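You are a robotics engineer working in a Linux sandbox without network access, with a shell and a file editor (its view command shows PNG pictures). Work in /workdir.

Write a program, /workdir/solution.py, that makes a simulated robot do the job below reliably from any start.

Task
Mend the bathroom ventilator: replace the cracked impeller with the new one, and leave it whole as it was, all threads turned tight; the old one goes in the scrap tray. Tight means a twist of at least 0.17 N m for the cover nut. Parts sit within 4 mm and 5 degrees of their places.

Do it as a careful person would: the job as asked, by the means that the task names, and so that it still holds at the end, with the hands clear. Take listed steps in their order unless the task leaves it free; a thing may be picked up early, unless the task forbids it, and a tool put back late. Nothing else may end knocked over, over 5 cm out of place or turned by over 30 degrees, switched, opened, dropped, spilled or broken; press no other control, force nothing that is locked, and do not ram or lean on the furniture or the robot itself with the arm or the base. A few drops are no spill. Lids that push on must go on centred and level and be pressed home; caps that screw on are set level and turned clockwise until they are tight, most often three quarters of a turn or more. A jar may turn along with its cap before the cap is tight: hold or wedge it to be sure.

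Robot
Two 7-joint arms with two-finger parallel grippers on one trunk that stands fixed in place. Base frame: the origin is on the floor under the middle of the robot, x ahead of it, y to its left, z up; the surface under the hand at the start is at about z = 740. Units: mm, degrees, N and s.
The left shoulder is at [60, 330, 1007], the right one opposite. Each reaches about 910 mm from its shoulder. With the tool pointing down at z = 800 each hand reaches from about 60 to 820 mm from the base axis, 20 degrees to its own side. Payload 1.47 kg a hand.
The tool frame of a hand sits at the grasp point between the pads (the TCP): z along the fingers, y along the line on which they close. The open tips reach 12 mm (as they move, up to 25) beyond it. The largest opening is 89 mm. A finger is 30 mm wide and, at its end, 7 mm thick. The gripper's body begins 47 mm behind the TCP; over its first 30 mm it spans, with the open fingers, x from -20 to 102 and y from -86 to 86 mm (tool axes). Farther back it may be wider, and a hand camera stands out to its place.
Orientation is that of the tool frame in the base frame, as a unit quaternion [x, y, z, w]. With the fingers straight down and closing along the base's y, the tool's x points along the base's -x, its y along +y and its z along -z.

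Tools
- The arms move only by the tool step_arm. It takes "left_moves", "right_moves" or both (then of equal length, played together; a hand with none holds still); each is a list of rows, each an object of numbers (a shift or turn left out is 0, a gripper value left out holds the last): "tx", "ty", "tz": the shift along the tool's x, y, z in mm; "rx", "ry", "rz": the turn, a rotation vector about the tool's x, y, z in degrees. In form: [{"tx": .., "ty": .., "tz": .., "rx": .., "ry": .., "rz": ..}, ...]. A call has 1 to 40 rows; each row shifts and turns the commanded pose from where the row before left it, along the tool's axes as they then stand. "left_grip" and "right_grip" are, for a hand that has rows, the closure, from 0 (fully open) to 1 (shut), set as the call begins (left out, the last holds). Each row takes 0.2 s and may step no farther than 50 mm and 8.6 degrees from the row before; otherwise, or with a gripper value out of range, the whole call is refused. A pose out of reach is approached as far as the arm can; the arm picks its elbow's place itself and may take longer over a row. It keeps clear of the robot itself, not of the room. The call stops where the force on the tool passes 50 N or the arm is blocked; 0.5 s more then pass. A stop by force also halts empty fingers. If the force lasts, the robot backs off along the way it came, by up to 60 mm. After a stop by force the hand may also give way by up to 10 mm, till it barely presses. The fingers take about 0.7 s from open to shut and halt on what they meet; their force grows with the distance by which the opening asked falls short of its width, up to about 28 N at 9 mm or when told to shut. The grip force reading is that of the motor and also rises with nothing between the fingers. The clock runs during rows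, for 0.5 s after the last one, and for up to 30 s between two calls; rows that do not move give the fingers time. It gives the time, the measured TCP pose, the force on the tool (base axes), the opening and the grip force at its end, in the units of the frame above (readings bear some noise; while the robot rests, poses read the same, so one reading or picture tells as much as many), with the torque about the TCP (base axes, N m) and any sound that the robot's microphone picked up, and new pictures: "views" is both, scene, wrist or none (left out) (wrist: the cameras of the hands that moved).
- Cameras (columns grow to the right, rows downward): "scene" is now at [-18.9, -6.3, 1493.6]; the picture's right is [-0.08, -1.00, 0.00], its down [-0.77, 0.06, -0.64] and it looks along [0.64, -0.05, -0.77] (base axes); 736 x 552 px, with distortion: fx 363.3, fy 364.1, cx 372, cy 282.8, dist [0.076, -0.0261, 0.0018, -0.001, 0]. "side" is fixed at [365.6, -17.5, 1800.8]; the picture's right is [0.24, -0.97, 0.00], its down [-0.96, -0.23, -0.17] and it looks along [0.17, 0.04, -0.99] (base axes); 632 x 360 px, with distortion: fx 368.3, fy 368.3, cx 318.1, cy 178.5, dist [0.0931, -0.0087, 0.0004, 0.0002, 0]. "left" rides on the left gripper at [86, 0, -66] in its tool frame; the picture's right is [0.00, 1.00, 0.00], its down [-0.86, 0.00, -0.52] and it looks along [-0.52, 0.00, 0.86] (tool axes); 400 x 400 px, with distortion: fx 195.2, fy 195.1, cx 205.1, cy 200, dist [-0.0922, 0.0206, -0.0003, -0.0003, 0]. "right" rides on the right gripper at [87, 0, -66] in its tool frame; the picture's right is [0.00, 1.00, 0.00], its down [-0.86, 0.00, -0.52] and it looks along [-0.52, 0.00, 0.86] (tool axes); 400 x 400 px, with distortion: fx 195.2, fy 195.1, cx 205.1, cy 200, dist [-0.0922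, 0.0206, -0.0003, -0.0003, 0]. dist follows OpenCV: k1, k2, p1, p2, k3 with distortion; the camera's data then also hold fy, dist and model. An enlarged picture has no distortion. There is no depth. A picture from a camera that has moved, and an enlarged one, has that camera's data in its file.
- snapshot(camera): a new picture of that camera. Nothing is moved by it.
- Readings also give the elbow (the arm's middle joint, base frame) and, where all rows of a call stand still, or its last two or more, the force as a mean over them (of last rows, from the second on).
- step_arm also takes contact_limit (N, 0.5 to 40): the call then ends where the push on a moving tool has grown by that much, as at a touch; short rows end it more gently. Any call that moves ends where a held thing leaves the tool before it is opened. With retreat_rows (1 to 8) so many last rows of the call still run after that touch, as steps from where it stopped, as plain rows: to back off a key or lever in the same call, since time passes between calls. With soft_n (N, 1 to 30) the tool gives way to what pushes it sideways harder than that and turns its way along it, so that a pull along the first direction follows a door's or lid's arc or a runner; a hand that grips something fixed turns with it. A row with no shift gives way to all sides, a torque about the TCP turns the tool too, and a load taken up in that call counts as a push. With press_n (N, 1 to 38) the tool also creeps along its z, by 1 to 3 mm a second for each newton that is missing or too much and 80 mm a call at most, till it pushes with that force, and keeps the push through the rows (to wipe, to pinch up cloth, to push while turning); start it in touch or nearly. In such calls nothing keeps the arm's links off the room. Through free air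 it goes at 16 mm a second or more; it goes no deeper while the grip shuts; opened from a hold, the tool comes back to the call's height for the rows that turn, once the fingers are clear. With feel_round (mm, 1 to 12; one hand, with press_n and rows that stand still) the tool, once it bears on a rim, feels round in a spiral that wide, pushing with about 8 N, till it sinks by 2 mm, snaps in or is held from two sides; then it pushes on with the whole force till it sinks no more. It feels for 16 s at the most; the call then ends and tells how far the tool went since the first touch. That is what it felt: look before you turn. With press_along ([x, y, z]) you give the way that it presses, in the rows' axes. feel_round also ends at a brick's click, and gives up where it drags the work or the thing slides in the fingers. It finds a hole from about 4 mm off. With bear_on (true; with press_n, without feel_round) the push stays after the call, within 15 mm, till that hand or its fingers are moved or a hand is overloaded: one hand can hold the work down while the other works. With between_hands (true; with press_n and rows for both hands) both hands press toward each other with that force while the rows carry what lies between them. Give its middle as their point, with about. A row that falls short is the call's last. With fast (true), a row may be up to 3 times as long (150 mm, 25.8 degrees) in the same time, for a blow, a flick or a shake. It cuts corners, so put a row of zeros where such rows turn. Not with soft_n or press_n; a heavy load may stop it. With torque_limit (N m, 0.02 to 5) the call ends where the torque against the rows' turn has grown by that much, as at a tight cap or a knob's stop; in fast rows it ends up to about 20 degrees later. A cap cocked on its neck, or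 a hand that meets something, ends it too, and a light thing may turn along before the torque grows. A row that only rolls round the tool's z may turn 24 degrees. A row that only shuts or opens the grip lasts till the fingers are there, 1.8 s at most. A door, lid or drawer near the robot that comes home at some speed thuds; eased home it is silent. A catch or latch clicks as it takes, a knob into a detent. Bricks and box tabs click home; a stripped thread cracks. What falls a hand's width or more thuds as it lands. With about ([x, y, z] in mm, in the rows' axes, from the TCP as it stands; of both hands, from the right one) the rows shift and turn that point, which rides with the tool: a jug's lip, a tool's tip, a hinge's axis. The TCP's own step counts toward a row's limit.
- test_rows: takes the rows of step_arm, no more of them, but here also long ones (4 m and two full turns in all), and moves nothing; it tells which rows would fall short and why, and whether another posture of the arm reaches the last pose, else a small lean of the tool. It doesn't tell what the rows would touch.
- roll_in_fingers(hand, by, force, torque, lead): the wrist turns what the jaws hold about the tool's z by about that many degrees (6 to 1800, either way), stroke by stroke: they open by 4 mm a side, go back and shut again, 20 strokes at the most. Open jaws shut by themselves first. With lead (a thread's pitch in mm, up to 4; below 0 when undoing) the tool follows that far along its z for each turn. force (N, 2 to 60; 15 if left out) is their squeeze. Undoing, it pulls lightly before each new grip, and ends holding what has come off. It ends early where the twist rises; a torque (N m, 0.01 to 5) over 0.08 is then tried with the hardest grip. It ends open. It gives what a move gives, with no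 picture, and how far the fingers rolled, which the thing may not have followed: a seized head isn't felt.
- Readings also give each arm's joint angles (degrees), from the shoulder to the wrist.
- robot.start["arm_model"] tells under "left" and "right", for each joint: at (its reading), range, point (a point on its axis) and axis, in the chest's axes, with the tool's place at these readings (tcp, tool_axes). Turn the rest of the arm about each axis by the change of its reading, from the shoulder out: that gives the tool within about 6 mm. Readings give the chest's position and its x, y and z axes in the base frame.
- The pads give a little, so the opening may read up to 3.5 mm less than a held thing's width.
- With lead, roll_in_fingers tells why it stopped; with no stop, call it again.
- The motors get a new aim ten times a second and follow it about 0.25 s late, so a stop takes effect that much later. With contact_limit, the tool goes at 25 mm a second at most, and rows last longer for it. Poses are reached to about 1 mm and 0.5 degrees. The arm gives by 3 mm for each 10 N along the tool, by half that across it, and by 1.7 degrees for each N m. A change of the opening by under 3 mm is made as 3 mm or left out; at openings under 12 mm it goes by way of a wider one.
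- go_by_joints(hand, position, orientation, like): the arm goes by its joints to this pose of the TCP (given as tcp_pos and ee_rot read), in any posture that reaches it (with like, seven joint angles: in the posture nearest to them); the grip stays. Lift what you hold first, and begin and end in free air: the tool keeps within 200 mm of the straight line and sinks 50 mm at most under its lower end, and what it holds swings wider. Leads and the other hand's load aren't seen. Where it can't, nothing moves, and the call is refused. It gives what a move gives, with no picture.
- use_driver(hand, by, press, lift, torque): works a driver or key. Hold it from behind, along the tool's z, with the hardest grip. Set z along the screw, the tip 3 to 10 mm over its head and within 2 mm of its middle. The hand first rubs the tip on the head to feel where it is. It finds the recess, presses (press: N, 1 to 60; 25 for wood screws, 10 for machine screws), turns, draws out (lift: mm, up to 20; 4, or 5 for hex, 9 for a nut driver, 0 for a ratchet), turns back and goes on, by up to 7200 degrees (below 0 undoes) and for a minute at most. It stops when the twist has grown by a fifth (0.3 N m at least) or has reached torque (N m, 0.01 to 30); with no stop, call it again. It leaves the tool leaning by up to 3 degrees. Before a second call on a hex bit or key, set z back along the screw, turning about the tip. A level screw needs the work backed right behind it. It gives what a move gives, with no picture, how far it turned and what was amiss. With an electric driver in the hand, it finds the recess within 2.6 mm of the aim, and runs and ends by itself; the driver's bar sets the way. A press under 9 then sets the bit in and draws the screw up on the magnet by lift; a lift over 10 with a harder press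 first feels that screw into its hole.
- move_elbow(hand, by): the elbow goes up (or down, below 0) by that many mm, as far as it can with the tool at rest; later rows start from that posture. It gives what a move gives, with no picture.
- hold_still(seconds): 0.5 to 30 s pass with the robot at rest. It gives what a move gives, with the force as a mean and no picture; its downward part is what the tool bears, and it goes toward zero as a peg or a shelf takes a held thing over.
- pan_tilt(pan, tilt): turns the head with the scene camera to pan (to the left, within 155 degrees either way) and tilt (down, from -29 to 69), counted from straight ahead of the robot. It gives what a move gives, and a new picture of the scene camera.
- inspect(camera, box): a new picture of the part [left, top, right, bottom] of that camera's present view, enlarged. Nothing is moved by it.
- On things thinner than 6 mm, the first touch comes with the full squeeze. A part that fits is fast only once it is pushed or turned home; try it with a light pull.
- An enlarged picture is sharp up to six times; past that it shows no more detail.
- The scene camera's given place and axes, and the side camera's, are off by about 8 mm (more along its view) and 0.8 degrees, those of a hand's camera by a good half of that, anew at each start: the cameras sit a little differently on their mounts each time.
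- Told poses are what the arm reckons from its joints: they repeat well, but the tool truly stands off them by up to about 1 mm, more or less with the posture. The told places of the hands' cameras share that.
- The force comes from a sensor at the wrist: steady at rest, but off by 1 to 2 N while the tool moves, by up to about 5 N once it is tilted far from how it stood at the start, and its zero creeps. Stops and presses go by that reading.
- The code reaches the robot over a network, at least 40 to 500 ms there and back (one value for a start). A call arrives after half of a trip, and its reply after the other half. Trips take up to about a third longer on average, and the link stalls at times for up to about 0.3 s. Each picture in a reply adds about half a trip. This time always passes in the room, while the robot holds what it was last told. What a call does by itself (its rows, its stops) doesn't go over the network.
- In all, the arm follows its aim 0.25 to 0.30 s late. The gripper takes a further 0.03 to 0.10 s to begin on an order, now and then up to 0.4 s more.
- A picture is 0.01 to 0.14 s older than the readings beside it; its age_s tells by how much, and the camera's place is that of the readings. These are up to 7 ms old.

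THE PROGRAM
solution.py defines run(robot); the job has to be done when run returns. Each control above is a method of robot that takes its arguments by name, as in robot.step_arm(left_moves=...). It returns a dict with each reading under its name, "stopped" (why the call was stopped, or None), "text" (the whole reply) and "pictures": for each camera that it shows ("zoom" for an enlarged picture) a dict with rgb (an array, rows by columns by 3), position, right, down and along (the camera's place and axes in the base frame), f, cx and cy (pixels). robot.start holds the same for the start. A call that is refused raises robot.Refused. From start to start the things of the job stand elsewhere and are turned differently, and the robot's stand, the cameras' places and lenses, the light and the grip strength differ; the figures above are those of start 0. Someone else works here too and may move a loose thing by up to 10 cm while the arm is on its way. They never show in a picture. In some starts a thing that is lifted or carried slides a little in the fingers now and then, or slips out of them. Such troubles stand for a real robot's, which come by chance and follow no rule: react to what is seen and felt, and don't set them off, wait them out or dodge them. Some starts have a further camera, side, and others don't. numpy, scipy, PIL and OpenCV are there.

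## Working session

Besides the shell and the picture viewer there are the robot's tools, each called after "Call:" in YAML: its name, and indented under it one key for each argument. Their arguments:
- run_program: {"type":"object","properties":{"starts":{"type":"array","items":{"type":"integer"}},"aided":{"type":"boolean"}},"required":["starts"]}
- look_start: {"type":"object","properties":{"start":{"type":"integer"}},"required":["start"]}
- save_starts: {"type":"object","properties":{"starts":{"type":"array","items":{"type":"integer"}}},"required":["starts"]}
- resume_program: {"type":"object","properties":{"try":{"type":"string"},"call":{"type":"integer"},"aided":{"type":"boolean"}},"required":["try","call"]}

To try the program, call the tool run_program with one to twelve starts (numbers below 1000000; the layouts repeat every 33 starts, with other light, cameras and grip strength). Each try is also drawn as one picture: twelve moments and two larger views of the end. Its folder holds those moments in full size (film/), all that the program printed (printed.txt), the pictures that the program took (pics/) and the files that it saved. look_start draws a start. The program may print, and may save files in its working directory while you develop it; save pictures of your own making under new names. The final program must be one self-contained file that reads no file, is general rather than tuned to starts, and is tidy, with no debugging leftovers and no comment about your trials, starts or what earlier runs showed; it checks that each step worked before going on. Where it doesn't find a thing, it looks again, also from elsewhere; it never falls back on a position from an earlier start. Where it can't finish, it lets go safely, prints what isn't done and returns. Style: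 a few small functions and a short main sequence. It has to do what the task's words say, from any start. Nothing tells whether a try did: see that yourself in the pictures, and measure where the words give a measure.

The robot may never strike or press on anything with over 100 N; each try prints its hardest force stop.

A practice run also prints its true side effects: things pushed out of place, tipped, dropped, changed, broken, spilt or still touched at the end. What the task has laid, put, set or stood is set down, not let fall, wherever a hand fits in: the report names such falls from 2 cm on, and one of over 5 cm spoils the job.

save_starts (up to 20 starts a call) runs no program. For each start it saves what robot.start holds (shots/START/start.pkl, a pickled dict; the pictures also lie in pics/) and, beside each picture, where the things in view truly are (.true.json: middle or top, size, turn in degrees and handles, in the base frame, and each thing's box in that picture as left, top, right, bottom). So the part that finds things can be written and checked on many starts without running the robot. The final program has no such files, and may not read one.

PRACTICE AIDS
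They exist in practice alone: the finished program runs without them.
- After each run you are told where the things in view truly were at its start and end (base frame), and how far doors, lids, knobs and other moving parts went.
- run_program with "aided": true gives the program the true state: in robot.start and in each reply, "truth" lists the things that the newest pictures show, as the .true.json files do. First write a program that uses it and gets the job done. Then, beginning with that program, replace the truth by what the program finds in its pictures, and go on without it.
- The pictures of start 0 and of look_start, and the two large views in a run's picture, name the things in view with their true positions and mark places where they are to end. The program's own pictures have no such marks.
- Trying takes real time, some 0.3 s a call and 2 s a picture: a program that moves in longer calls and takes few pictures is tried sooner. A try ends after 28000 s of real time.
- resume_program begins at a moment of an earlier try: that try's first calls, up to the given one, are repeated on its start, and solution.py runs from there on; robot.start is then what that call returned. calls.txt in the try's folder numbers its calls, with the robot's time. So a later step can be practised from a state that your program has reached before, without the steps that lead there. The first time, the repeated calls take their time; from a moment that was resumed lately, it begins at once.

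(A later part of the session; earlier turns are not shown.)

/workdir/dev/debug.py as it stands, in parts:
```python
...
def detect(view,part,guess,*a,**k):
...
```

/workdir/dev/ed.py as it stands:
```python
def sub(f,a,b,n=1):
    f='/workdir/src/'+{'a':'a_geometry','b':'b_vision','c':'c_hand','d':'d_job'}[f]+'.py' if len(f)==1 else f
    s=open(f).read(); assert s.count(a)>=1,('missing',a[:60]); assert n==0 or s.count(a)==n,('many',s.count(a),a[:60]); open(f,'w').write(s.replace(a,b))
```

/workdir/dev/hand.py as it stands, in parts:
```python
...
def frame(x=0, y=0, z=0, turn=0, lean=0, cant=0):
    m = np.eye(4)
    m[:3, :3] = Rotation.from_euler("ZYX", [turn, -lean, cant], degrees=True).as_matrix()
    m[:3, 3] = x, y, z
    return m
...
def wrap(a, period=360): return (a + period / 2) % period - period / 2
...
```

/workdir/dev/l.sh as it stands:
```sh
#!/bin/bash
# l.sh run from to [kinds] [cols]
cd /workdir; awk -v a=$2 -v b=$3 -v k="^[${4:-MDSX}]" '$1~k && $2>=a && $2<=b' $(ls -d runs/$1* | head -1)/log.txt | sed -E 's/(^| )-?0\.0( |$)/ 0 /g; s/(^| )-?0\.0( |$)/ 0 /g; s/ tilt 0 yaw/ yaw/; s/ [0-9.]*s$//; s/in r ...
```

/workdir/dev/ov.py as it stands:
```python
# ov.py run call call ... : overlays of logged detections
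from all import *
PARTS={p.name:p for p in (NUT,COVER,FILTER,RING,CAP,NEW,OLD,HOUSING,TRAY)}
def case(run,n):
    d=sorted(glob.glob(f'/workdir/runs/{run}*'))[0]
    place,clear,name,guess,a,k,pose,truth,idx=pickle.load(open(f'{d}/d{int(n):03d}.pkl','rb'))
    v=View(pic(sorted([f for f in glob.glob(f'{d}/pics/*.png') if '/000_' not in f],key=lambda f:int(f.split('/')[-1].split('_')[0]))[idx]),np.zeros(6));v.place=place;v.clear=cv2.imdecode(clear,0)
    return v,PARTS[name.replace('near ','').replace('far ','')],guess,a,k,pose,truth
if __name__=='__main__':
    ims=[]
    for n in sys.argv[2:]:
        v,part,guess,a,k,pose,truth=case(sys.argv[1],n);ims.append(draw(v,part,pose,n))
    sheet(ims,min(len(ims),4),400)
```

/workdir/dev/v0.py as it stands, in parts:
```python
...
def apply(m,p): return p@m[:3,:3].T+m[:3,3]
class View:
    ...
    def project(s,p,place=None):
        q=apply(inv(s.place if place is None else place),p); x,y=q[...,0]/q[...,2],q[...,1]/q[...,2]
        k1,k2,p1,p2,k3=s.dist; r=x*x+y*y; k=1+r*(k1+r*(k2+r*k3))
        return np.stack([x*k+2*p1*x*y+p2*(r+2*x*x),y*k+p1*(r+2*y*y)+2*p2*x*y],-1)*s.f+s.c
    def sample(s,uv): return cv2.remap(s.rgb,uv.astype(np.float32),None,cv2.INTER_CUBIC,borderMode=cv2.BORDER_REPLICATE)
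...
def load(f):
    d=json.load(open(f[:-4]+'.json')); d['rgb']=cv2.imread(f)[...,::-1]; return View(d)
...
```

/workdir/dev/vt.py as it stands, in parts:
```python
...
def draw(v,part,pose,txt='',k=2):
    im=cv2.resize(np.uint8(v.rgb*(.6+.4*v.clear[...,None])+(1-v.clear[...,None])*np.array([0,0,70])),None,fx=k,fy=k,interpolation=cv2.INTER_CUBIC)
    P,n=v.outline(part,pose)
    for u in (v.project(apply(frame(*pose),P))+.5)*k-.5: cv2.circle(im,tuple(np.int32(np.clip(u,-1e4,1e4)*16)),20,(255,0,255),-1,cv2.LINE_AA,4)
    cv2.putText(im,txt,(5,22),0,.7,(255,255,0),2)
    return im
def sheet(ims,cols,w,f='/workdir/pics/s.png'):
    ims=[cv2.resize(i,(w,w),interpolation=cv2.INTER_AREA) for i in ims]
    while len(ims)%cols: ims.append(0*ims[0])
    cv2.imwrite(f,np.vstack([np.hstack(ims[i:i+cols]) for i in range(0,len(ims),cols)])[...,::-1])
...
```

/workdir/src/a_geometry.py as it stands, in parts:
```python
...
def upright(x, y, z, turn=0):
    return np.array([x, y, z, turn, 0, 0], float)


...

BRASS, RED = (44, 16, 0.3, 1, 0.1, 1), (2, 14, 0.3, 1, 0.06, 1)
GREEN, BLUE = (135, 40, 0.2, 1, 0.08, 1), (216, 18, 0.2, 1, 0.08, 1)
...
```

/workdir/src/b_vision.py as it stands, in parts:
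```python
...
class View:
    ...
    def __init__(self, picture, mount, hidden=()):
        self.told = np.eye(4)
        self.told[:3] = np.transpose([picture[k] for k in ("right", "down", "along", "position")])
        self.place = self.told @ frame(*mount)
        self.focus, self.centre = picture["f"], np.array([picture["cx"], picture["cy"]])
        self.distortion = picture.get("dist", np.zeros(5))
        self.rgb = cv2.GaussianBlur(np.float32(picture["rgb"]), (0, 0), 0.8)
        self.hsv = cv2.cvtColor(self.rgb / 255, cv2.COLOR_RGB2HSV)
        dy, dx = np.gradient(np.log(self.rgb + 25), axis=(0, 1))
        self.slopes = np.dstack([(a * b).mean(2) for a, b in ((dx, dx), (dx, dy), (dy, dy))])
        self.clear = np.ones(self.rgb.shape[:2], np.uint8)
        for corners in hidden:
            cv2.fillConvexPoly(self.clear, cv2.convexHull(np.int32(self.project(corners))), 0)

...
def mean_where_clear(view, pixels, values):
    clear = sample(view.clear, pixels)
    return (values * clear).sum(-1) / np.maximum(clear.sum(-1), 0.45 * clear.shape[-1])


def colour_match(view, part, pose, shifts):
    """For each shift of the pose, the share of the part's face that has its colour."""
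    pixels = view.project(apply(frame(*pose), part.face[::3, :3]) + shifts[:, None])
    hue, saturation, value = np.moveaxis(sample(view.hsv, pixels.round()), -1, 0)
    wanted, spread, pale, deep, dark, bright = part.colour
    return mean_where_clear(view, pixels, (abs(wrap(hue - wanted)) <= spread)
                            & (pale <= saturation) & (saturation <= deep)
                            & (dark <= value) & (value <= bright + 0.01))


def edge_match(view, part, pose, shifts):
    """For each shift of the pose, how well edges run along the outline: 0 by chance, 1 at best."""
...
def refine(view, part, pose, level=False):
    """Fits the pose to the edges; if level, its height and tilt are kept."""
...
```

```bash
cd /workdir && ls runs/020_start1 runs/020_start1/pics; cat runs/020_start1/printed.txt; cat solution.py | tail -30; cat dev/all.py dev/t6.py
```

```text
runs/020_start1:
calls.txt
film
film.png
pics
printed.txt
solution.py

runs/020_start1/pics:
000_left.json
000_left.png
000_right.json
000_right.png
000_scene.json
000_scene.png
000_side.json
000_side.png
001_scene.json
001_scene.png
003_scene.json
003_scene.png
005_scene.json
005_scene.png
006_scene.json
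006_scene.png
start [  48.8  -15.8  -21.7  114.6   -5.9   80.2 -151.3] [  53.1 -367.1 1302. ] []
sq [  24.5  -14.5   -0.8  114.7   -0.2   79.9 -156.4] [  39.9 -340.1 1304. ] []
home [  12.8  -41.1   -1.9  142.6   -1.    78.4 -123.3] [ -89.1 -364.9 1262. ] []
            print(f"{step.__name__}: {trouble}")
    return False


def run(robot):
    job = Job(robot)
    stack = [job.cover, job.filter, job.ring]
    steps = [(job.survey,), (job.draw_near,)]
    steps += [(job.take_off, part) for part in [*job.nuts, *stack, job.cap]]
    steps += [(job.scrap, job.old), (job.put_on, job.new), (job.put_on, job.cap), (job.press_home, job.cap)]
    steps += [(job.put_on, part) for part in reversed(stack)]
    steps += [(step, nut) for step in (job.put_on, job.tighten) for nut in job.nuts]
    steps += [(job.push_back,)]
    while steps and attempt(*steps[0]):
        steps.pop(0)
    attempt(job.stand_clear)
    for step, *parts in steps:
        print("not done:", step.__name__.replace("_", " "), *(part.name for part in parts))

def run(robot):
    h=Hand(robot,'right')
    robot.pan_tilt(pan=-75,tilt=25)
    def show(t): print(t,h.read('joint angles'),h.read('elbow'),[l for l in h.reply['text'].split('\n') if 'leant' in l])
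    show('start')
    q=h.read('joint angles');q[[0,2,4]]=h.heading(h.aim),0,0
    h.reply=robot.go_by_joints(hand='right',position=h.read('tcp_pos').tolist(),orientation=h.read('ee_rot').tolist(),like=q.tolist());show('sq')
    robot.snapshot(camera='scene')
    h.travel(RIGHT_HOME,width=0);show('home')
    robot.snapshot(camera='scene')
    robot.pan_tilt(pan=80,tilt=15)
from vt import *
exec(open('/workdir/src/c_hand.py').read()+open('/workdir/src/d_job.py').read())
class Fake:
    def __init__(s,n): s.start=pickle.load(open(f'/workdir/shots/{n}/start.pkl','rb'))
    def snapshot(s,camera): return s.start
from ov import *
import re
N={'cover':'louvred cover','housing':'ventilator housing'}
def cases(runs,name):
    for run in runs:
        d=sorted(glob.glob(f'/workdir/runs/{run}*'))[0]
        for f in sorted(glob.glob(d+'/d[0-9]*.pkl')):
            if name not in pickle.load(open(f,'rb'))[2] or (name=='cover' and 'nut' in pickle.load(open(f,'rb'))[2]): continue
            n=int(f[-7:-4]);v,part,guess,a,k,pose,truth=case(run,n)
            T=[x for x in truth if x['name']==N.get(part.name,part.name)]
            if a!=(18,) or not T: continue
            x=min(T,key=lambda x:norm(np.array(x['centre'])-pose[:3]))
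            if norm(np.array(x['centre'])[:2]-pose[:2])>8: continue
            yield run,n,v,part,guess,pose,x
if __name__=='__main__':
  C=list(cases(['017','018_start13','018_start5'],'nut'))
  for r,rl,zl,rh in [(12.25,12.25,4,3.2),(12.1,12.1,4,3.2),(12.1,12.1,4.3,3.2),(12.15,12.15,3.7,3.2),(12.1,12.1,4,3.25),(12.1,12.1,4,3.15)]:
    P=replace(NUT,edges=np.r_[circle(r, 16, count=61), circle(rh, 16, count=20), circle(rl, zl, NEAR)])
    E={0:[],1:[]}
    for run,n,v,part,guess,pose,x in C:
        f=refine(v,P,refine(v,P,pose));mid=apply(frame(*f),np.array([0,0,8.]));e=frame(turn=-f[3])[:3,:3]@(mid-x['centre'])
        E[int(v.pixel_size(f)*v.focus<140)].append([*e,*(f-guess)[4:],match(v,P,f)])
    print(r,rl,zl,rh,*['\n   %d '%len(E[k])+str(np.mean(E[k],0))+str(np.std(E[k],0)) for k in E])
```

```bash
cd /workdir && for s in 1 16 9; do echo == $s; cat runs/019_start$s/printed.txt | head -20; done; Q='s/xx//' dev/l.sh 019_start1/ 0 12 MDSX 260
```

```text
== 1
survey: the right hand did not get to [ 330. -280. 1000.]
survey: the right hand did not get to [ 330. -280. 1000.]
draw_near: the ventilator does not slide to its place
draw_near: the ventilator does not slide to its place
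take_off: the near cover nut is not to be seen
take_off: the near cover nut is not to be seen
take_off: the left hand did not get to [ 560.  120. 1060.]
take_off: the left hand did not get to [ 560.  120. 1060.]
take_off: the left hand did not get to [ 419.  248. 1090.]
take_off: the left hand did not get to [ 818. -126.  897.]
not done: take off far cover nut
not done: take off cover
not done: take off dust filter
not done: take off inlet ring
not done: take off spinner cap
not done: scrap cracked impeller
not done: put on new impeller
not done: put on spinner cap
not done: press home spinner cap
not done: put on inlet ring
== 16
draw_near: the ventilator does not slide to its place
take_off: the far cover nut is not to be seen
take_off: the far cover nut is not to be seen
take_off: the far cover nut is not to be seen
take_off: the far cover nut is not to be seen
not done: take off far cover nut
not done: take off cover
not done: take off dust filter
not done: take off inlet ring
not done: take off spinner cap
not done: scrap cracked impeller
not done: put on new impeller
not done: put on spinner cap
not done: press home spinner cap
not done: put on inlet ring
not done: put on dust filter
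not done: put on cover
not done: put on near cover nut
not done: put on far cover nut
not done: tighten near cover nut
== 9
take_off: the near cover nut is not to be seen
take_off: the near cover nut is not to be seen
take_off: the left hand did not get to [ 789. -125.  897.]
take_off: the left hand did not get to [ 792. -128.  897.]
take_off: the left hand did not get to [ 797. -131.  897.]
take_off: the far cover nut is not to be seen
not done: take off far cover nut
not done: take off cover
not done: take off dust filter
not done: take off inlet ring
not done: take off spinner cap
not done: scrap cracked impeller
not done: put on new impeller
not done: put on spinner cap
not done: press home spinner cap
not done: put on inlet ring
not done: put on dust filter
not done: put on cover
not done: put on near cover nut
not done: put on far cover nutawk: fatal: cannot open file `runs/019_start1/calls.txt/log.txt' for reading: Not a directory
```

View /workdir/start0/pics/000_scene.png

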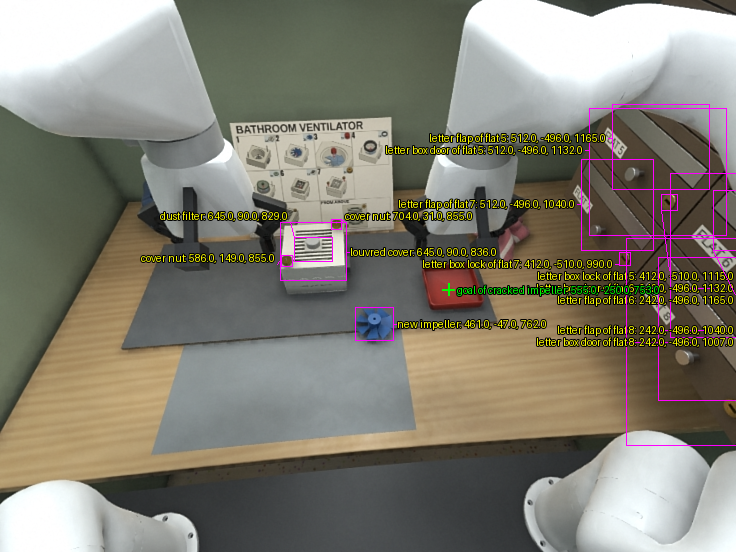

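```bash
cd /workdir && python3 -c "
from PIL import Image
ims=[Image.open(f'runs/020_start1/pics/{n}_scene.png') for n in ('001','003','005','006')]
w,h=ims[0].size
s=Image.new('RGB',(2*w,2*h))
for i,m in enumerate(ims): s.paste(m,(i%2*w,i//2*h))
s.resize((1100,825)).save('pics/s.png')"; sed -i 's#ls -d runs/$1\* | head -1#ls -d runs/$1 2>/dev/null || ls -d runs/$1* | head -1#' dev/l.sh; Q='s/xx//' dev/l.sh 019_start1 0 12 MDSX 300
```

```text
S 0 survey [] real 0
1r travel @ 409.0 -192.5 1036.9 170.5 0 0.2 |e 79.0 87.5 36.9 35.5 |F 0.2 0 -0.1 |T -0.01 |w 0 |q 46 -22 -20 r3 arm was blocked; the commanded pose is n ['the right forearm leant on something, up to 21 N']
X 1 the right hand did not get to [ 330. -280. 1000.]
2r travel @ 400.3 -196.3 1032.4 167.9 0.3 0.8 |e 70.3 83.7 32.4 32.9 |F 0.4 -0.2 0.2 |T -0.01 |w 0 |q 39 -22 -14 r2 arm was blocked; the commanded pose is n ['the right forearm leant on something, up to 40 N', 'hardest press of base, trunk or arm so far: 39 N']
X 2 the right hand did not get to [ 330. -280. 1000.]
3r travel @ 330.1 -280.0 999.9 135.1 0.1 -0.2 |e 0.1 0 -0.1 0.1 |F 0.5 -0.4 -0.4 |T 0.00 |w 0 |q 27 -42 -12  ['hardest press of base, trunk or arm so far: 39 N']
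4l travel @ 420.1 219.8 1050.5 -160.0 0 0 |e 0.1 -0.2 0.5 0 |F -0.5 0.1 -0.1 |T 0.00 |w 88.8 |q 34 -20 -14  ['hardest press of base, trunk or arm so far: 39 N']
6l travel @ 560.3 120.0 1060.4 -172.4 0 -0.2 |e 0.3 0 0.4 0.3 |F -0.2 0.3 0.5 |T 0.01 |w 88.8 |q 24 14 -2  ['hardest press of base, trunk or arm so far: 39 N']
D 7 cover 0.92 638.4 90.3 809.0 -90.6 0 0 |d 78.4 -29.7 0 -0.6 0 0 |free 0 0.2 -0.6 0.1 -0.5 -0.4 |true 645 90 836 yaw -90.0 err -6.6 0.3 0
8l travel @ 677.4 129.4 898.5 -135.1 0.2 -0.1 |e 0.1 0.2 -0.5 -0.1 |F -0.1 -0.1 -0.3 |T 0.01 |w 88.8 |q 22 39 -6  ['hardest press of base, trunk or arm so far: 39 N']
D 9 cover 0.88 641.0 87.4 809.0 -90.5 0 0 |d 2.7 -2.9 0 0.1 0 0 |free 0.1 0.2 0.6 -0.1 -0.3 0 |true 645 90 836 yaw -90.0 err -4.0 -2.6 0
10l travel @ 641.2 87.1 913.8 -135.1 -0.2 0.3 |e 0.1 -0.3 -0.2 -0.1 |F -0.3 0.2 0 |T -0.01 |w 88.8 |q 26 33 -5  ['hardest press of base, trunk or arm so far: 39 N']
D 11 cover 0.90 641.4 87.3 809.0 -90.5 0 0 |d 0.4 0 0 0 0 0 |free -0.2 0 0.4 0 -0.1 -0.4 |true 645 90 836 yaw -90.0 err -3.6 -2.7 0
12l travel @ 658.8 156.0 898.2 -59.7 -0.1 -0.1 |e -0.6 0.3 -0.8 0.3 |F 0.1 -0.3 0.2 |T 0.00 |w 88.8 |q 30 34 -20  ['hardest press of base, trunk or arm so far: 39 N']
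```

View /workdir/pics/s.png

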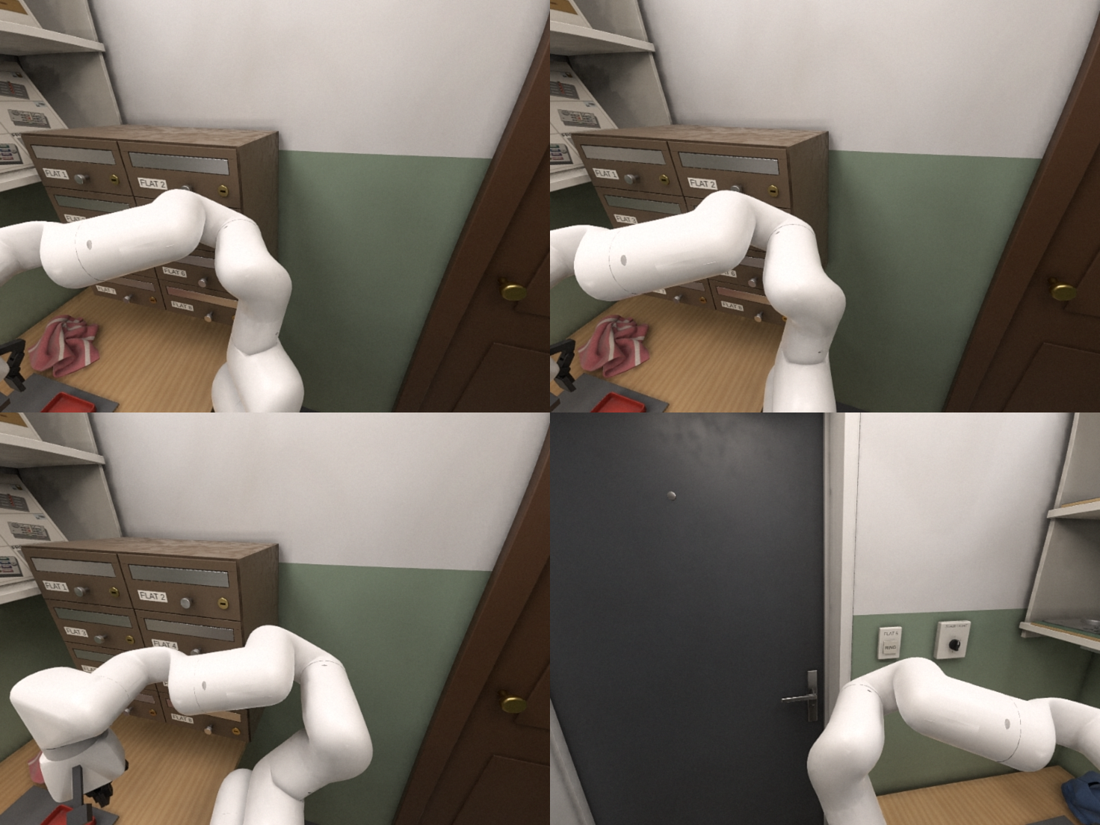

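```bash
cd /workdir && python3 -c "
import pickle,json,glob,numpy as np
np.set_printoptions(precision=1,suppress=True,linewidth=200)
s=pickle.load(open('shots/1/start.pkl','rb'))
print(s['arm_model']['right'])
for n in range(20):
    s=pickle.load(open(f'shots/{n}/start.pkl','rb'))
    T={}
    for f in glob.glob(f'shots/{n}/pics/*.true.json')+glob.glob(f'shots/{n}/*.true.json'):
        d=json.load(open(f))
        for x in (d if isinstance(d,list) else d['things']): T[x['name']]=x
    L=[x for k,x in T.items() if 'letter box door' in k]
    c=min(L,key=lambda x:x['centre'][0]) if L else None
    print(n,np.array(s['right_tcp_pos']),np.array(s['right_joint angles'])[:4],np.array(s['right_elbow']),np.array(s['left_tcp_pos']),T['louvred cover']['centre'][:2] if 'louvred cover' in T else '',(c['name'][-6:],c['centre']) if c else '')
print(c); print([k for k in T])
"; head -5 runs/019_start1/calls.txt | cut -c1-300
```

```text
{'at': [48.77, -15.79, -21.71, 114.61, -5.9, 80.16, -151.26], 'range': [[-175.0, 175.0], [-116.0, 118.0], [-175.0, 175.0], [-3.0, 181.0], [-175.0, 175.0], [-95.0, 178.0], [-175.0, 175.0]], 'point': [[60.0, -330.0, 0.0], [60.0, -330.0, 0.0], [7.4, -390.0, 281.9], [53.0, -367.5, 295.2], [364.1, -205.5, 312.7], [364.1, -205.5, 312.7], [430.7, -168.9, 215.7]], 'axis': [[0.0, 0.0, 1.0], [-0.752, 0.6591, 0.0], [-0.1794, -0.2046, 0.9623], [-0.464, 0.8801, 0.1007], [0.8634, 0.4747, -0.1708], [-0.4819, 0.8762, -0.0006], [0.0004, -0.0005, -1.0]], 'slides': [False, False, False, False, False, False, False], 'tcp': [430.7, -169.0, 65.9], 'tool_axes': [[-1.0, -0.0013, -0.0004], [-0.0013, 1.0, -0.0005], [0.0004, -0.0005, -1.0]]}
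0 [ 359.7 -154.5 1105.2] [ 43.9 -25.3 -10.3 118.1] [  10.2 -391.1 1294.1] [ 358.4  158.  1122.7] [645.0, 90.0] ('flat 6', [242.0, -496.0, 1132.0])
1 [ 430.7 -169.  1072.9] [ 48.8 -15.8 -21.7 114.6] [  53.1 -367.1 1302. ] [ 407.7  219.1 1052. ] [645.0, 90.0] ('flat 6', [242.0, -496.0, 1132.0])
2 [ 450.  -108.1 1028.1] [ 30.5  -5.8  -0.8 113.2] [  79.9 -319.  1304.1] [ 389.8  249.8 1079.2] [645.0, 90.0] ('flat 8', [242.0, -496.0, 1007.0])
3 [ 381.6  -88.4 1109.6] [ 45.3 -14.4  -7.1 108.4] [  49.  -349.9 1304. ] [ 421.   191.7 1087.4] [695.0, 140.0] ('flat 6', [292.0, -446.0, 1132.0])
4 [ 368.9 -131.4 1090.7] [ 46.6 -21.8 -11.1 117.7] [  24.9 -380.8 1298. ] [ 367.9  133.1 1124. ] [645.0, 90.0] ('flat 6', [242.0, -496.0, 1132.0])
5 [ 447.6 -117.8 1051.6] [ 37.2  -7.4  -7.9 111. ] [  76.  -327.1 1303.9] [ 331.9  207.8 1127.9] [695.0, 140.0] ('flat 8', [292.0, -446.0, 1007.0])
6 [ 443.6 -132.6 1056.5] [ 37.6  -9.5  -9.4 112.3] [  68.2 -334.7 1304.9] [ 407.3  220.3 1060.5] [695.0, 140.0] ('flat 8', [292.0, -446.0, 1007.0])
7 [ 427.7 -177.3 1043.8] [ 35.9 -16.1 -11.6 120.5] [  40.  -357.1 1303. ] [ 352.   169.6 1097.4] [695.0, 140.0] ('flat 8', [292.0, -446.0, 1007.0])
8 [ 379.9  -95.5 1060.5] [ 44.5 -16.2  -7.1 118.1] [  41.8 -356.9 1302.9] [ 472.2  325.1 1044.2] [695.0, 140.0] ('flat 8', [292.0, -446.0, 1007.0])
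9 [ 407.1 -220.  1028. ] [ 53.7 -26.2 -29.9 128.4] [  29.  -417.2 1290. ] [ 369.8  131.3 1082.3] [645.0, 40.0] ('flat 8', [242.0, -546.0, 1007.0])
10 [ 363.3 -147.5 1112.6] [ 59.7 -25.6 -21.5 115.6] [  34.9 -411.  1291.9] [ 371.3  124.1 1127. ] [645.0, 40.0] ('flat 6', [242.0, -546.0, 1132.0])
11 [ 446.6 -121.2 1047.4] [ 41.7  -8.  -12.4 112.2] [  75.  -331.9 1304. ] [ 413.7  206.7 1089.4] [695.0, 140.0] ('flat 8', [292.0, -446.0, 1007.0])
12 [ 358.4 -158.2 1094.1] [ 43.2 -26.2 -10.1 120.7] [   5.9 -393.9 1292.9] [ 559.3  340.7 1038. ] [645.0, 90.0] ('flat 6', [242.0, -496.0, 1132.0])
13 [ 416.6 -200.8 1039.3] [ 54.8 -22.7 -29.2 124.3] [  40. -403. 1295.] [ 402.4  229.2 1075.1] [695.0, 90.0] ('flat 8', [292.0, -496.0, 1007.0])
14 [ 367.5 -135.8 1107.7] [ 23.4 -21.8   7.  115.2] [   2.  -348.1 1298. ] [ 371.   277.3 1094.8] [645.0, 140.0] ('flat 6', [242.0, -446.0, 1132.0])
15 [ 379.   -98.4 1113.5] [ 45.6 -15.8  -8.  109.1] [  44.1 -355.9 1303. ] [ 413.6  208.2 1076.9] [695.0, 140.0] ('flat 6', [292.0, -446.0, 1132.0])
16 [ 378.3 -100.6 1083.8] [ 45.5 -16.9  -8.2 114.9] [  40.  -360.9 1301.8] [ 381.7  262.4 1074.6] [695.0, 140.0] ('flat 6', [292.0, -446.0, 1132.0])
17 [ 440.4 -140.6 1063.8] [ 12.3 -10.8  12.8 112.3] [  52.8 -319.9 1304. ] [ 353.2  170.  1100.9] [645.0, 140.0] ('flat 8', [242.0, -446.0, 1007.0])
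18 [ 446.9 -121.3 1022.6] [ 40.9  -7.7 -11.8 116. ] [  76.1 -331.  1303.9] [ 408.1  218.5 1069. ] [645.0, 90.0] ('flat 7', [512.0, -496.0, 1007.0])
19 [ 507.6 -100.6 1018. ] [  5.1   5.2  23.1 102.8] [ 133.  -303.  1293.9] [ 403.9  226.5 1103.3] [695.0, 140.0] ('flat 7', [562.0, -446.0, 1007.0])
{'name': 'letter box door of flat 7', 'centre': [562.0, -446.0, 1007.0], 'handles': [[539.0, -427.0, 990.0]], 'moves': 'turns', 'axis': [0.0, 0.0, -1.0], 'pivot': [695.0, -445.0, 954.0], 'now': 0.0, 'shut_open': [0.0, 88.0]}
['new impeller', 'inlet ring', 'dust filter', 'louvred cover', 'cover nut', 'scrap', 'scrap tray', 'letter box door of flat 7', 'letter flap of flat 7', 'letter box lock of flat 7', 'letter box door of flat 5', 'letter box lock of flat 5', 'letter flap of flat 5', 'ventilator housing', 'work board']
1 1.1 s step_arm
2 2.9 s step_arm
3 4.5 s step_arm
4 5.7 s step_arm
5 6.8 s go_by_joints
```

```bash
cd /workdir/dev && cat vt.py | head -40; cat > t9.py <<'E'
from ov import *
ims=[]
for run in ['019_start1/','019_start16','019_start9']:
    d=sorted(glob.glob(f'/workdir/runs/{run}*'))[0] if run[-1]!='/' else '/workdir/runs/'+run[:-1]
    for f in sorted(glob.glob(d+'/d[0-9]*.pkl')):
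        P=pickle.load(open(f,'rb'))
        if 'nut' not in P[2] or P[4]!=(18,): continue
        n=int(f[-7:-4]);v,part,guess,a,k,pose,truth=case(run,n)
        T=[x for x in truth if x['name']=='cover nut']
        if not T: continue
        x=min(T,key=lambda x:norm(np.array(x['centre'])-guess[:3]))
        if norm(np.array(x['centre'])[:2]-guess[:2])>18: continue
        tp=upright(*x['centre'][:2],x['centre'][2]-8,guess[3])
        hsv=sample(v.hsv,v.project(apply(frame(*tp),part.face[:,:3])).round())
        p,s=detect(v,part,guess,18)
        print(run,n,'%.2f'%s,'edge %.2f'%edge_match(v,part,refine(v,part,tp,True),np.zeros((1,3)))[0],np.percentile(hsv,[10,90],axis=0).T.ravel().round(2))
        ims.append(draw(v,part,p,run[4:]+str(n)))
sheet(ims[:24],6,230)
E
python3 - <<'E'
from pathlib import Path
p=Path('/workdir/dev/ov.py');s=p.read_text()
s=s.replace("d=sorted(glob.glob(f'/workdir/runs/{run}*'))[0]","d=sorted(glob.glob(f'/workdir/runs/{run.rstrip(chr(47))}*'))[0]");p.write_text(s)
E
python3 t9.py
```

```text
import json,glob,sys,time,pickle
exec(open('/workdir/src/a_geometry.py').read()+open('/workdir/src/b_vision.py').read())
np.set_printoptions(precision=2,suppress=True,linewidth=200)
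def pic(f):
    d=json.load(open(f[:-4]+'.json')); d['rgb']=cv2.imread(f)[...,::-1]; return d
def draw(v,part,pose,txt='',k=2):
    im=cv2.resize(np.uint8(v.rgb*(.6+.4*v.clear[...,None])+(1-v.clear[...,None])*np.array([0,0,70])),None,fx=k,fy=k,interpolation=cv2.INTER_CUBIC)
    P,n=v.outline(part,pose)
    for u in (v.project(apply(frame(*pose),P))+.5)*k-.5: cv2.circle(im,tuple(np.int32(np.clip(u,-1e4,1e4)*16)),20,(255,0,255),-1,cv2.LINE_AA,4)
    cv2.putText(im,txt,(5,22),0,.7,(255,255,0),2)
    return im
def sheet(ims,cols,w,f='/workdir/pics/s.png'):
    ims=[cv2.resize(i,(w,w),interpolation=cv2.INTER_AREA) for i in ims]
    while len(ims)%cols: ims.append(0*ims[0])
    cv2.imwrite(f,np.vstack([np.hstack(ims[i:i+cols]) for i in range(0,len(ims),cols)])[...,::-1])
m=np.load('/workdir/dev/mount0.npy');M=frame(*m[:3]);M[:3,:3]=Rotation.from_rotvec(m[3:],degrees=True).as_matrix();mount=pose_of(M)
R='/workdir/runs/%03d_start0/pics/%s.png'
CAM=np.eye(4);CAM[:3]=np.c_[[0,1,0],[-.857,0,-.515],[-.515,0,.857],[85.6,.3,-65.7]]
TCP=frame(z=24,cant=180)
def fingers(width):
    half, rise = width / 2, 12.5 * ((width - 14) / 75) ** 2
    finger = np.r_[grid([-16, 17], [half - 1, half + 10], [rise - 2]),
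                   grid([-16, 17], [half - 1, half + 16], [rise + 20]),
                   grid([-16, 22], [half - 1, half + 24], [rise + 45])]
    link = np.r_[finger[-4:], grid([-16, 22], [half, 75], [75])]
    body = grid([-20, 42], [-50, 50], [75])
    return [finger, link, finger * [1, -1, 1], link * [1, -1, 1], body]
def hview(f,w,mount=mount):
    v=View(pic(f),mount);H=v.told@inv(CAM)@inv(TCP)
    return View(pic(f),mount,[apply(H,c) for c in fingers(w)]),H
019_start1/ 122 0.25 edge 0.60 [60.79 62.83  0.18  0.29  0.98  0.99]
019_start1/ 126 0.22 edge 0.54 [56.25 82.58  0.    0.13  1.    1.  ]
019_start1/ 131 0.29 edge 0.49 [59.46 60.72  0.14  0.37  0.99  1.  ]
019_start1/ 134 0.26 edge 0.59 [59.57 60.62  0.16  0.3   1.    1.  ]
019_start1/ 138 0.23 edge 0.59 [60.42 62.67  0.18  0.3   0.98  0.98]
019_start1/ 143 0.24 edge 0.58 [59.12 60.6   0.17  0.31  1.    1.  ]
019_start1/ 152 0.24 edge 0.62 [60.94 62.8   0.18  0.24  0.97  0.98]
019_start1/ 156 0.23 edge 0.58 [59.5  61.03  0.16  0.23  1.    1.  ]
019_start1/ 161 0.23 edge 0.59 [60.56 62.27  0.18  0.24  0.99  1.  ]
019_start1/ 166 0.17 edge 0.59 [60.95 62.65  0.18  0.23  0.9   0.91]
019_start1/ 171 0.26 edge 0.58 [60.13 62.07  0.18  0.26  0.99  1.  ]
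019_start1/ 180 0.61 edge 0.61 [45.99 60.01  0.36  0.58  0.99  1.  ]
019_start1/ 212 0.62 edge 0.73 [58.26 60.19  0.19  0.4   0.99  1.  ]
019_start1/ 224 0.31 edge 0.55 [58.69 60.71  0.2   0.37  0.99  1.  ]
019_start1/ 228 0.31 edge 0.55 [59.66 60.33  0.17  0.34  0.99  1.  ]
019_start1/ 239 0.20 edge 0.54 [59.1  60.39  0.12  0.24  0.99  1.  ]
019_start1/ 243 0.26 edge 0.57 [59.45 60.41  0.18  0.31  1.    1.  ]
019_start1/ 257 0.33 edge 0.56 [59.13 60.32  0.2   0.36  1.    1.  ]
019_start1/ 261 0.32 edge 0.57 [56.85 61.93  0.21  0.38  0.98  0.99]
019_start1/ 266 0.23 edge 0.52 [59.41 60.4   0.19  0.34  1.    1.  ]
019_start1/ 271 0.29 edge 0.56 [56.82 61.9   0.21  0.37  0.94  0.96]
019_start16 70 0.28 edge 0.64 [57.56 63.91  0.1   0.4   0.99  1.  ]
019_start16 74 0.24 edge 0.59 [63.68 69.88  0.2   0.32  0.97  0.98]
019_start16 77 0.24 edge 0.61 [61.39 78.27  0.11  0.35  0.93  0.95]
019_start16 81 0.30 edge 0.60 [58.55 71.69  0.17  0.38  0.91  0.95]
019_start16 84 0.25 edge 0.64 [50.49 70.48  0.15  0.5   0.97  1.  ]
019_start16 88 0.29 edge 0.59 [58.59 72.21  0.17  0.38  0.92  0.95]
019_start16 91 0.54 edge 0.64 [47.75 69.78  0.19  0.56  0.92  0.96]
019_start16 119 0.72 edge 0.73 [42.29 43.63  0.65  0.68  0.57  0.8 ]
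019_start16 129 0.25 edge 0.61 [61.19 67.7   0.17  0.35  0.98  1.  ]
019_start16 133 0.29 edge 0.60 [63.5  70.82  0.19  0.32  0.96  0.98]
019_start16 138 0.27 edge 0.60 [64.02 70.28  0.19  0.31  0.96  0.98]
019_start16 143 0.27 edge 0.59 [61.81 70.27  0.19  0.34  0.93  0.96]
019_start16 148 0.31 edge 0.59 [60.92 70.95  0.17  0.35  0.88  0.91]
019_start16 153 0.25 edge 0.59 [62.32 70.27  0.18  0.34  0.93  0.95]
019_start16 160 0.19 edge 0.54 [59.64 60.51  0.12  0.26  1.    1.  ]
019_start16 164 0.28 edge 0.60 [66.17 70.33  0.19  0.29  0.92  0.93]
019_start16 169 0.25 edge 0.59 [66.39 69.34  0.18  0.26  1.    1.  ]
019_start16 174 0.25 edge 0.58 [66.44 70.49  0.19  0.28  0.92  0.92]
019_start16 179 0.24 edge 0.58 [63.25 70.51  0.18  0.33  0.93  0.95]
019_start16 184 0.26 edge 0.60 [66.59 70.82  0.19  0.28  0.95  0.95]
019_start16 191 0.24 edge 0.60 [67.96 74.29  0.13  0.25  0.98  0.99]
019_start16 195 0.23 edge 0.56 [68.81 72.84  0.15  0.23  0.92  0.93]
019_start16 200 0.27 edge 0.60 [68.01 73.11  0.16  0.23  0.93  0.94]
019_start16 205 0.25 edge 0.59 [68.27 72.94  0.15  0.23  0.91  0.92]
019_start16 210 0.24 edge 0.57 [68.47 73.49  0.14  0.23  0.94  0.95]
019_start16 215 0.28 edge 0.56 [59.72 60.71  0.13  0.21  1.    1.  ]
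019_start16 222 0.27 edge 0.59 [71.68 77.33  0.11  0.16  0.95  0.96]
019_start16 226 0.30 edge 0.57 [70.56 76.5   0.12  0.18  0.99  1.  ]
019_start16 231 0.25 edge 0.59 [70.72 76.04  0.13  0.18  0.9   0.91]
019_start16 236 0.25 edge 0.58 [71.47 76.83  0.12  0.16  0.97  0.98]
019_start16 241 0.25 edge 0.58 [70.77 77.49  0.12  0.17  0.97  0.98]
019_start16 246 0.24 edge 0.58 [63.89 67.58  0.09  0.13  1.    1.  ]
019_start9 50 0.28 edge 0.60 [59.52 60.57  0.05  0.18  1.    1.  ]
019_start9 54 0.23 edge 0.59 [58.71 61.52  0.01  0.15  1.    1.  ]
019_start9 57 0.29 edge 0.54 [55.49 67.39  0.24  0.42  0.95  0.98]
019_start9 61 0.28 edge 0.52 [59.75 60.3   0.15  0.21  1.    1.  ]
019_start9 64 0.22 edge 0.60 [52.76 63.4   0.    0.14  1.    1.  ]
019_start9 68 0.24 edge 0.53 [59.85 60.22  0.16  0.25  1.    1.  ]
019_start9 71 0.20 edge 0.59 [59.56 60.99  0.02  0.15  1.    1.  ]
019_start9 75 0.27 edge 0.50 [59.72 60.29  0.13  0.24  1.    1.  ]
019_start9 78 0.17 edge 0.54 [ 58.97 287.08   0.     0.1    1.     1.  ]
019_start9 86 0.20 edge 0.60 [59.26 60.29  0.04  0.17  1.    1.  ]
019_start9 90 0.29 edge 0.54 [59.73 60.16  0.17  0.27  1.    1.  ]
019_start9 93 0.16 edge 0.54 [59.38 60.69  0.04  0.22  1.    1.  ]
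019_start9 97 0.23 edge 0.47 [ 59.41 191.01   0.     0.15   1.     1.  ]
019_start9 100 0.16 edge 0.60 [ 59.27 163.58   0.     0.15   1.     1.  ]
019_start9 104 0.25 edge 0.44 [ 58.68 246.47   0.     0.12   1.     1.  ]
019_start9 107 0.27 edge 0.57 [56.16 68.64  0.08  0.41  0.99  1.  ]
019_start9 111 0.25 edge 0.47 [63.03 70.57  0.04  0.12  1.    1.  ]
019_start9 116 0.19 edge 0.56 [ 54.39 315.2    0.     0.11   1.     1.  ]
019_start9 119 0.25 edge 0.43 [57.78 62.86  0.    0.17  1.    1.  ]
019_start9 125 0.18 edge 0.58 [ 58.91 212.56   0.     0.11   1.     1.  ]
019_start9 129 0.19 edge 0.60 [ 58.3  185.65   0.     0.13   1.     1.  ]
019_start9 132 0.24 edge 0.52 [59.44 60.41  0.07  0.26  1.    1.  ]
019_start9 136 0.24 edge 0.52 [59.65 60.18  0.14  0.26  1.    1.  ]
019_start9 143 0.24 edge 0.45 [58.93 62.97  0.01  0.12  1.    1.  ]
019_start9 146 0.27 edge 0.56 [ 58.59 119.02   0.     0.27   1.     1.  ]
019_start9 150 0.25 edge 0.44 [58.82 60.88  0.01  0.08  1.    1.  ]
019_start9 153 0.60 edge 0.60 [45.26 60.06  0.18  0.6   1.    1.  ]
019_start9 185 0.70 edge 0.71 [41.37 42.66  0.65  0.69  0.55  0.85]
019_start9 195 0.25 edge 0.47 [59.34 60.12  0.05  0.23  1.    1.  ]
019_start9 199 0.28 edge 0.46 [ 57.94 221.16   0.     0.14   1.     1.  ]
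019_start9 208 0.23 edge 0.47 [59.88 60.42  0.08  0.24  1.    1.  ]
019_start9 212 0.23 edge 0.48 [59.46 60.5   0.06  0.24  1.    1.  ]
019_start9 221 0.25 edge 0.48 [59.53 60.31  0.14  0.23  1.    1.  ]
019_start9 225 0.21 edge 0.53 [59.85 60.25  0.16  0.24  1.    1.  ]
019_start9 230 0.26 edge 0.56 [61.24 66.76  0.23  0.34  0.98  1.  ]
019_start9 235 0.26 edge 0.52 [59.66 60.21  0.16  0.24  1.    1.  ]
019_start9 240 0.30 edge 0.52 [59.74 60.23  0.17  0.25  1.    1.  ]
019_start9 249 0.29 edge 0.54 [59.82 60.32  0.16  0.24  1.    1.  ]
019_start9 253 0.30 edge 0.57 [59.73 60.29  0.22  0.29  1.    1.  ]
019_start9 258 0.28 edge 0.56 [59.88 60.19  0.23  0.33  1.    1.  ]
019_start9 263 0.24 edge 0.50 [59.82 60.29  0.14  0.23  1.    1.  ]
019_start9 268 0.27 edge 0.55 [59.82 60.15  0.19  0.27  1.    1.  ]
```

View /workdir/pics/s.png

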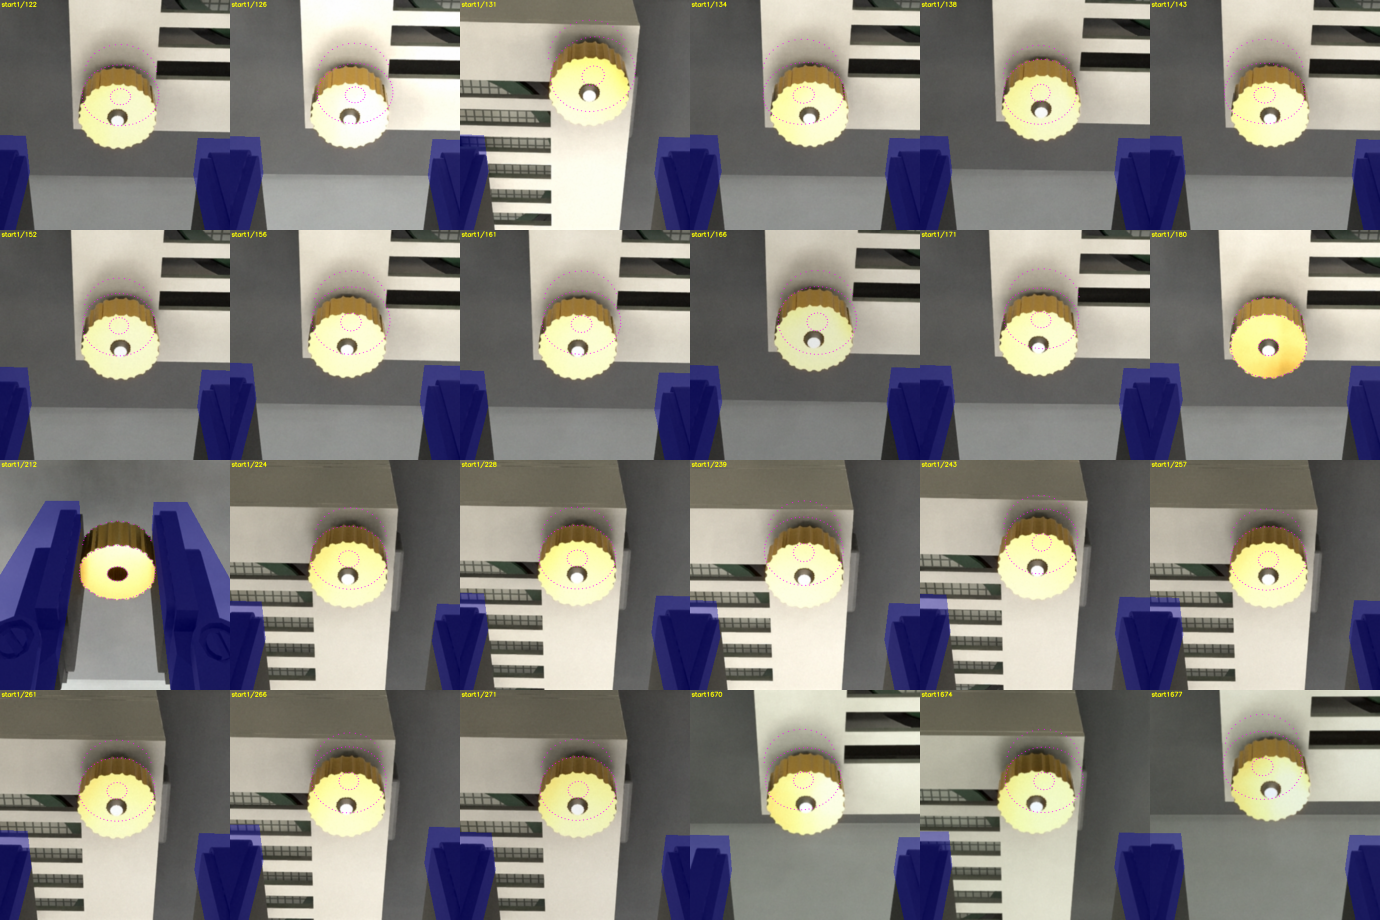

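```bash
cd /workdir/dev && python3 - <<'E'
from ed import *
sub('b','''    return mean_where_clear(view, pixels, (abs(wrap(hue - wanted)) <= spread)
                            & (pale <= saturation) & (saturation <= deep)
                            & (dark <= value) & (value <= bright + 0.01))
''','''    return mean_where_clear(view, pixels, np.any(
        [(abs(wrap(hue - wanted)) <= spread) & (pale <= saturation) & (saturation <= deep)
         & (dark <= value) & (value <= bright + 0.01)
         for wanted, spread, pale, deep, dark, bright in colours], axis=0))
''')
sub('b','''    wanted, spread, pale, deep, dark, bright = part.colour
''','''    colours = [part.colour] + [GLARE] * (part.colour == BRASS and view.enlarged)
''')
sub('b','''        self.distortion = picture.get("dist", np.zeros(5))
''','''        self.distortion, self.enlarged = picture.get("dist", np.zeros(5)), "dist" not in picture
''')
sub('a','''BRASS, RED = (44, 16, 0.3, 1, 0.1, 1), (2, 14, 0.3, 1, 0.06, 1)''','''BRASS, GLARE, RED = (48, 20, 0.3, 1, 0.1, 1), (0, 180, 0, 1, 0.86, 1), (2, 14, 0.3, 1, 0.06, 1)''')
E
cat ../runs/019_start9/pics/$(ls ../runs/019_start9/pics | grep zoom | grep json | head -1); echo
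cat > t10.py <<'E'
from ov import *
from multiprocessing import Pool
import collections
N={'cover':'louvred cover','housing':'ventilator housing'}
def one(c):
    run,n=c
    try: v,part,guess,a,k,pose,truth=case(run,n)
    except Exception as e: return None
    T=[x for x in truth if x['name']==N.get(part.name,part.name)]
    if a!=(18,) or not T: return None
    x=min(T,key=lambda x:norm(np.array(x['centre'])-guess[:3]))
    there=norm(np.array(x['centre'])[:2]-guess[:2])<16
    S=v.slopes;out=[]
    for sg in (0,400,250):
        v.slopes=cv2.GaussianBlur(S,(0,0),v.focus/sg) if sg else S
        p,s=detect(v,part,guess,18)
        e=apply(frame(*p),np.array([0,0,part.height/2]))-x['centre']
        false=[s] if not there else []
        for d in ((32,0),(-32,0),(0,32),(0,-32)):
            q,t=detect(v,part,guess+upright(*d,0),18)
            if norm(q[:2]-x['centre'][:2])>6: false.append(t)
        out.append((s if there else np.nan,norm(e[:2]) if there else np.nan,max(false+[0])))
    return part.name,run,n,out
if __name__=='__main__':
    C=[]
    for run in sys.argv[1:]:
        d=sorted(glob.glob(f'/workdir/runs/{run}*'))[0]
        C+=[(run,int(f[-7:-4])) for f in sorted(glob.glob(d+'/d[0-9]*.pkl'))]
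    cv2.setNumThreads(0)
    R=[r for r in Pool(4).map(one,C) if r];G=collections.defaultdict(list)
    for r in R: G[r[0]].append(r)
    for k,L in G.items():
        A=np.array([r[3] for r in L])
        for i in range(A.shape[1]): print(k,len(L),i,'score',np.nanpercentile(A[:,i,0],[0,10,50]),'err',np.nanpercentile(A[:,i,1],[50,90,100]),'false',np.percentile(A[:,i,2],[50,90,100]),L[np.nanargmin(A[:,i,0])][1:3],L[np.nanargmax(A[:,i,1])][1:3],L[np.argmax(A[:,i,2])][1:3])
E
nproc; time OMP_NUM_THREADS=1 python3 t10.py 017 018_start13 018_start5 019_start1 019_start16 019_start9
```

```text
{"position": [388.0, 89.3, 895.3], "right": [0.1108, 0.9938, 0.0003], "down": [0.849, -0.0948, 0.5197], "along": [0.5166, -0.0574, -0.8544], "f": 828.6, "cx": 202.5, "cy": 171.8, "age_s": 0.023}
2
cover nut 144 0 score [0.43 0.51 0.59] err [0.76 1.15 2.09] false [0.17 0.25 0.63] ('019_start9', 119) ('017', 440) ('019_start9', 139)
cover nut 144 1 score [0.44 0.53 0.6 ] err [0.76 1.19 2.09] false [0.19 0.27 0.62] ('019_start9', 150) ('017', 440) ('019_start9', 139)
cover nut 144 2 score [0.42 0.49 0.57] err [0.75 1.19 2.09] false [0.18 0.32 0.6 ] ('019_start9', 150) ('017', 440) ('019_start9', 139)
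cover 28 0 score [0.84 0.84 0.92] err [0.58 1.04 1.32] false [0.56 0.64 0.66] ('018_start13', 326) ('019_start9', 36) ('018_start13', 326)
cover 28 1 score [0.83 0.84 0.92] err [0.57 1.04 1.32] false [0.54 0.61 0.64] ('018_start5', 176) ('019_start9', 36) ('018_start5', 354)
cover 28 2 score [0.83 0.84 0.91] err [0.53 1.03 1.32] false [0.55 0.6  0.62] ('017', 308) ('019_start9', 36) ('018_start5', 176)
dust filter 17 0 score [0.69 0.7  0.83] err [0.4  0.95 1.12] false [0.   0.02 0.08] ('018_start13', 310) ('018_start5', 352) ('018_start5', 193)
dust filter 17 1 score [0.68 0.71 0.8 ] err [0.4  0.95 1.12] false [0.   0.01 0.04] ('017', 292) ('018_start5', 352) ('018_start5', 193)
dust filter 17 2 score [0.66 0.7  0.78] err [0.4  0.95 1.12] false [0. 0. 0.] ('017', 292) ('018_start5', 352) ('018_start5', 193)
inlet ring 18 0 score [0.8  0.81 0.85] err [0.89 1.51 1.58] false [0.31 0.36 0.38] ('018_start5', 331) ('018_start5', 212) ('018_start5', 322)
inlet ring 18 1 score [0.79 0.79 0.85] err [1.06 1.56 1.69] false [0.36 0.42 0.43] ('018_start13', 292) ('018_start13', 292) ('018_start5', 322)
inlet ring 18 2 score [0.78 0.79 0.84] err [1.06 1.56 1.69] false [0.4  0.45 0.47] ('018_start5', 331) ('018_start13', 292) ('018_start5', 322)
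spinner cap 18 0 score [0.69 0.73 0.86] err [1.37 2.01 2.2 ] false [0.07 0.2  0.27] ('018_start5', 236) ('018_start13', 269) ('017', 243)
spinner cap 18 1 score [0.75 0.76 0.82] err [1.37 1.96 2.05] false [0.07 0.21 0.25] ('018_start5', 236) ('018_start13', 214) ('017', 243)
spinner cap 18 2 score [0.73 0.74 0.79] err [1.37 1.96 2.05] false [0.07 0.2  0.23] ('017', 234) ('018_start13', 214) ('017', 243)
cracked impeller 9 0 score [0.75 0.77 0.86] err [1.37 2.09 2.1 ] false [0.29 0.35 0.35] ('017', 196) ('017', 205) ('018_start13', 233)
cracked impeller 9 1 score [0.68 0.71 0.78] err [1.2  2.08 2.08] false [0.31 0.38 0.4 ] ('017', 205) ('017', 196) ('017', 212)
cracked impeller 9 2 score [0.63 0.66 0.73] err [1.2  2.08 2.08] false [0.32 0.41 0.48] ('017', 205) ('017', 196) ('018_start5', 255)
new impeller 15 0 score [0.68 0.76 0.83] err [0.79 2.07 2.31] false [0.29 0.34 0.4 ] ('018_start5', 275) ('017', 227) ('018_start13', 253)
new impeller 15 1 score [0.69 0.71 0.79] err [0.79 2.07 2.31] false [0.34 0.36 0.4 ] ('018_start5', 275) ('017', 227) ('018_start13', 253)
new impeller 15 2 score [0.64 0.69 0.75] err [0.79 2.07 2.31] false [0.35 0.37 0.41] ('018_start5', 266) ('017', 227) ('018_start13', 253)
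real	3m58.623s
user	7m25.108s
sys	0m7.960s
```

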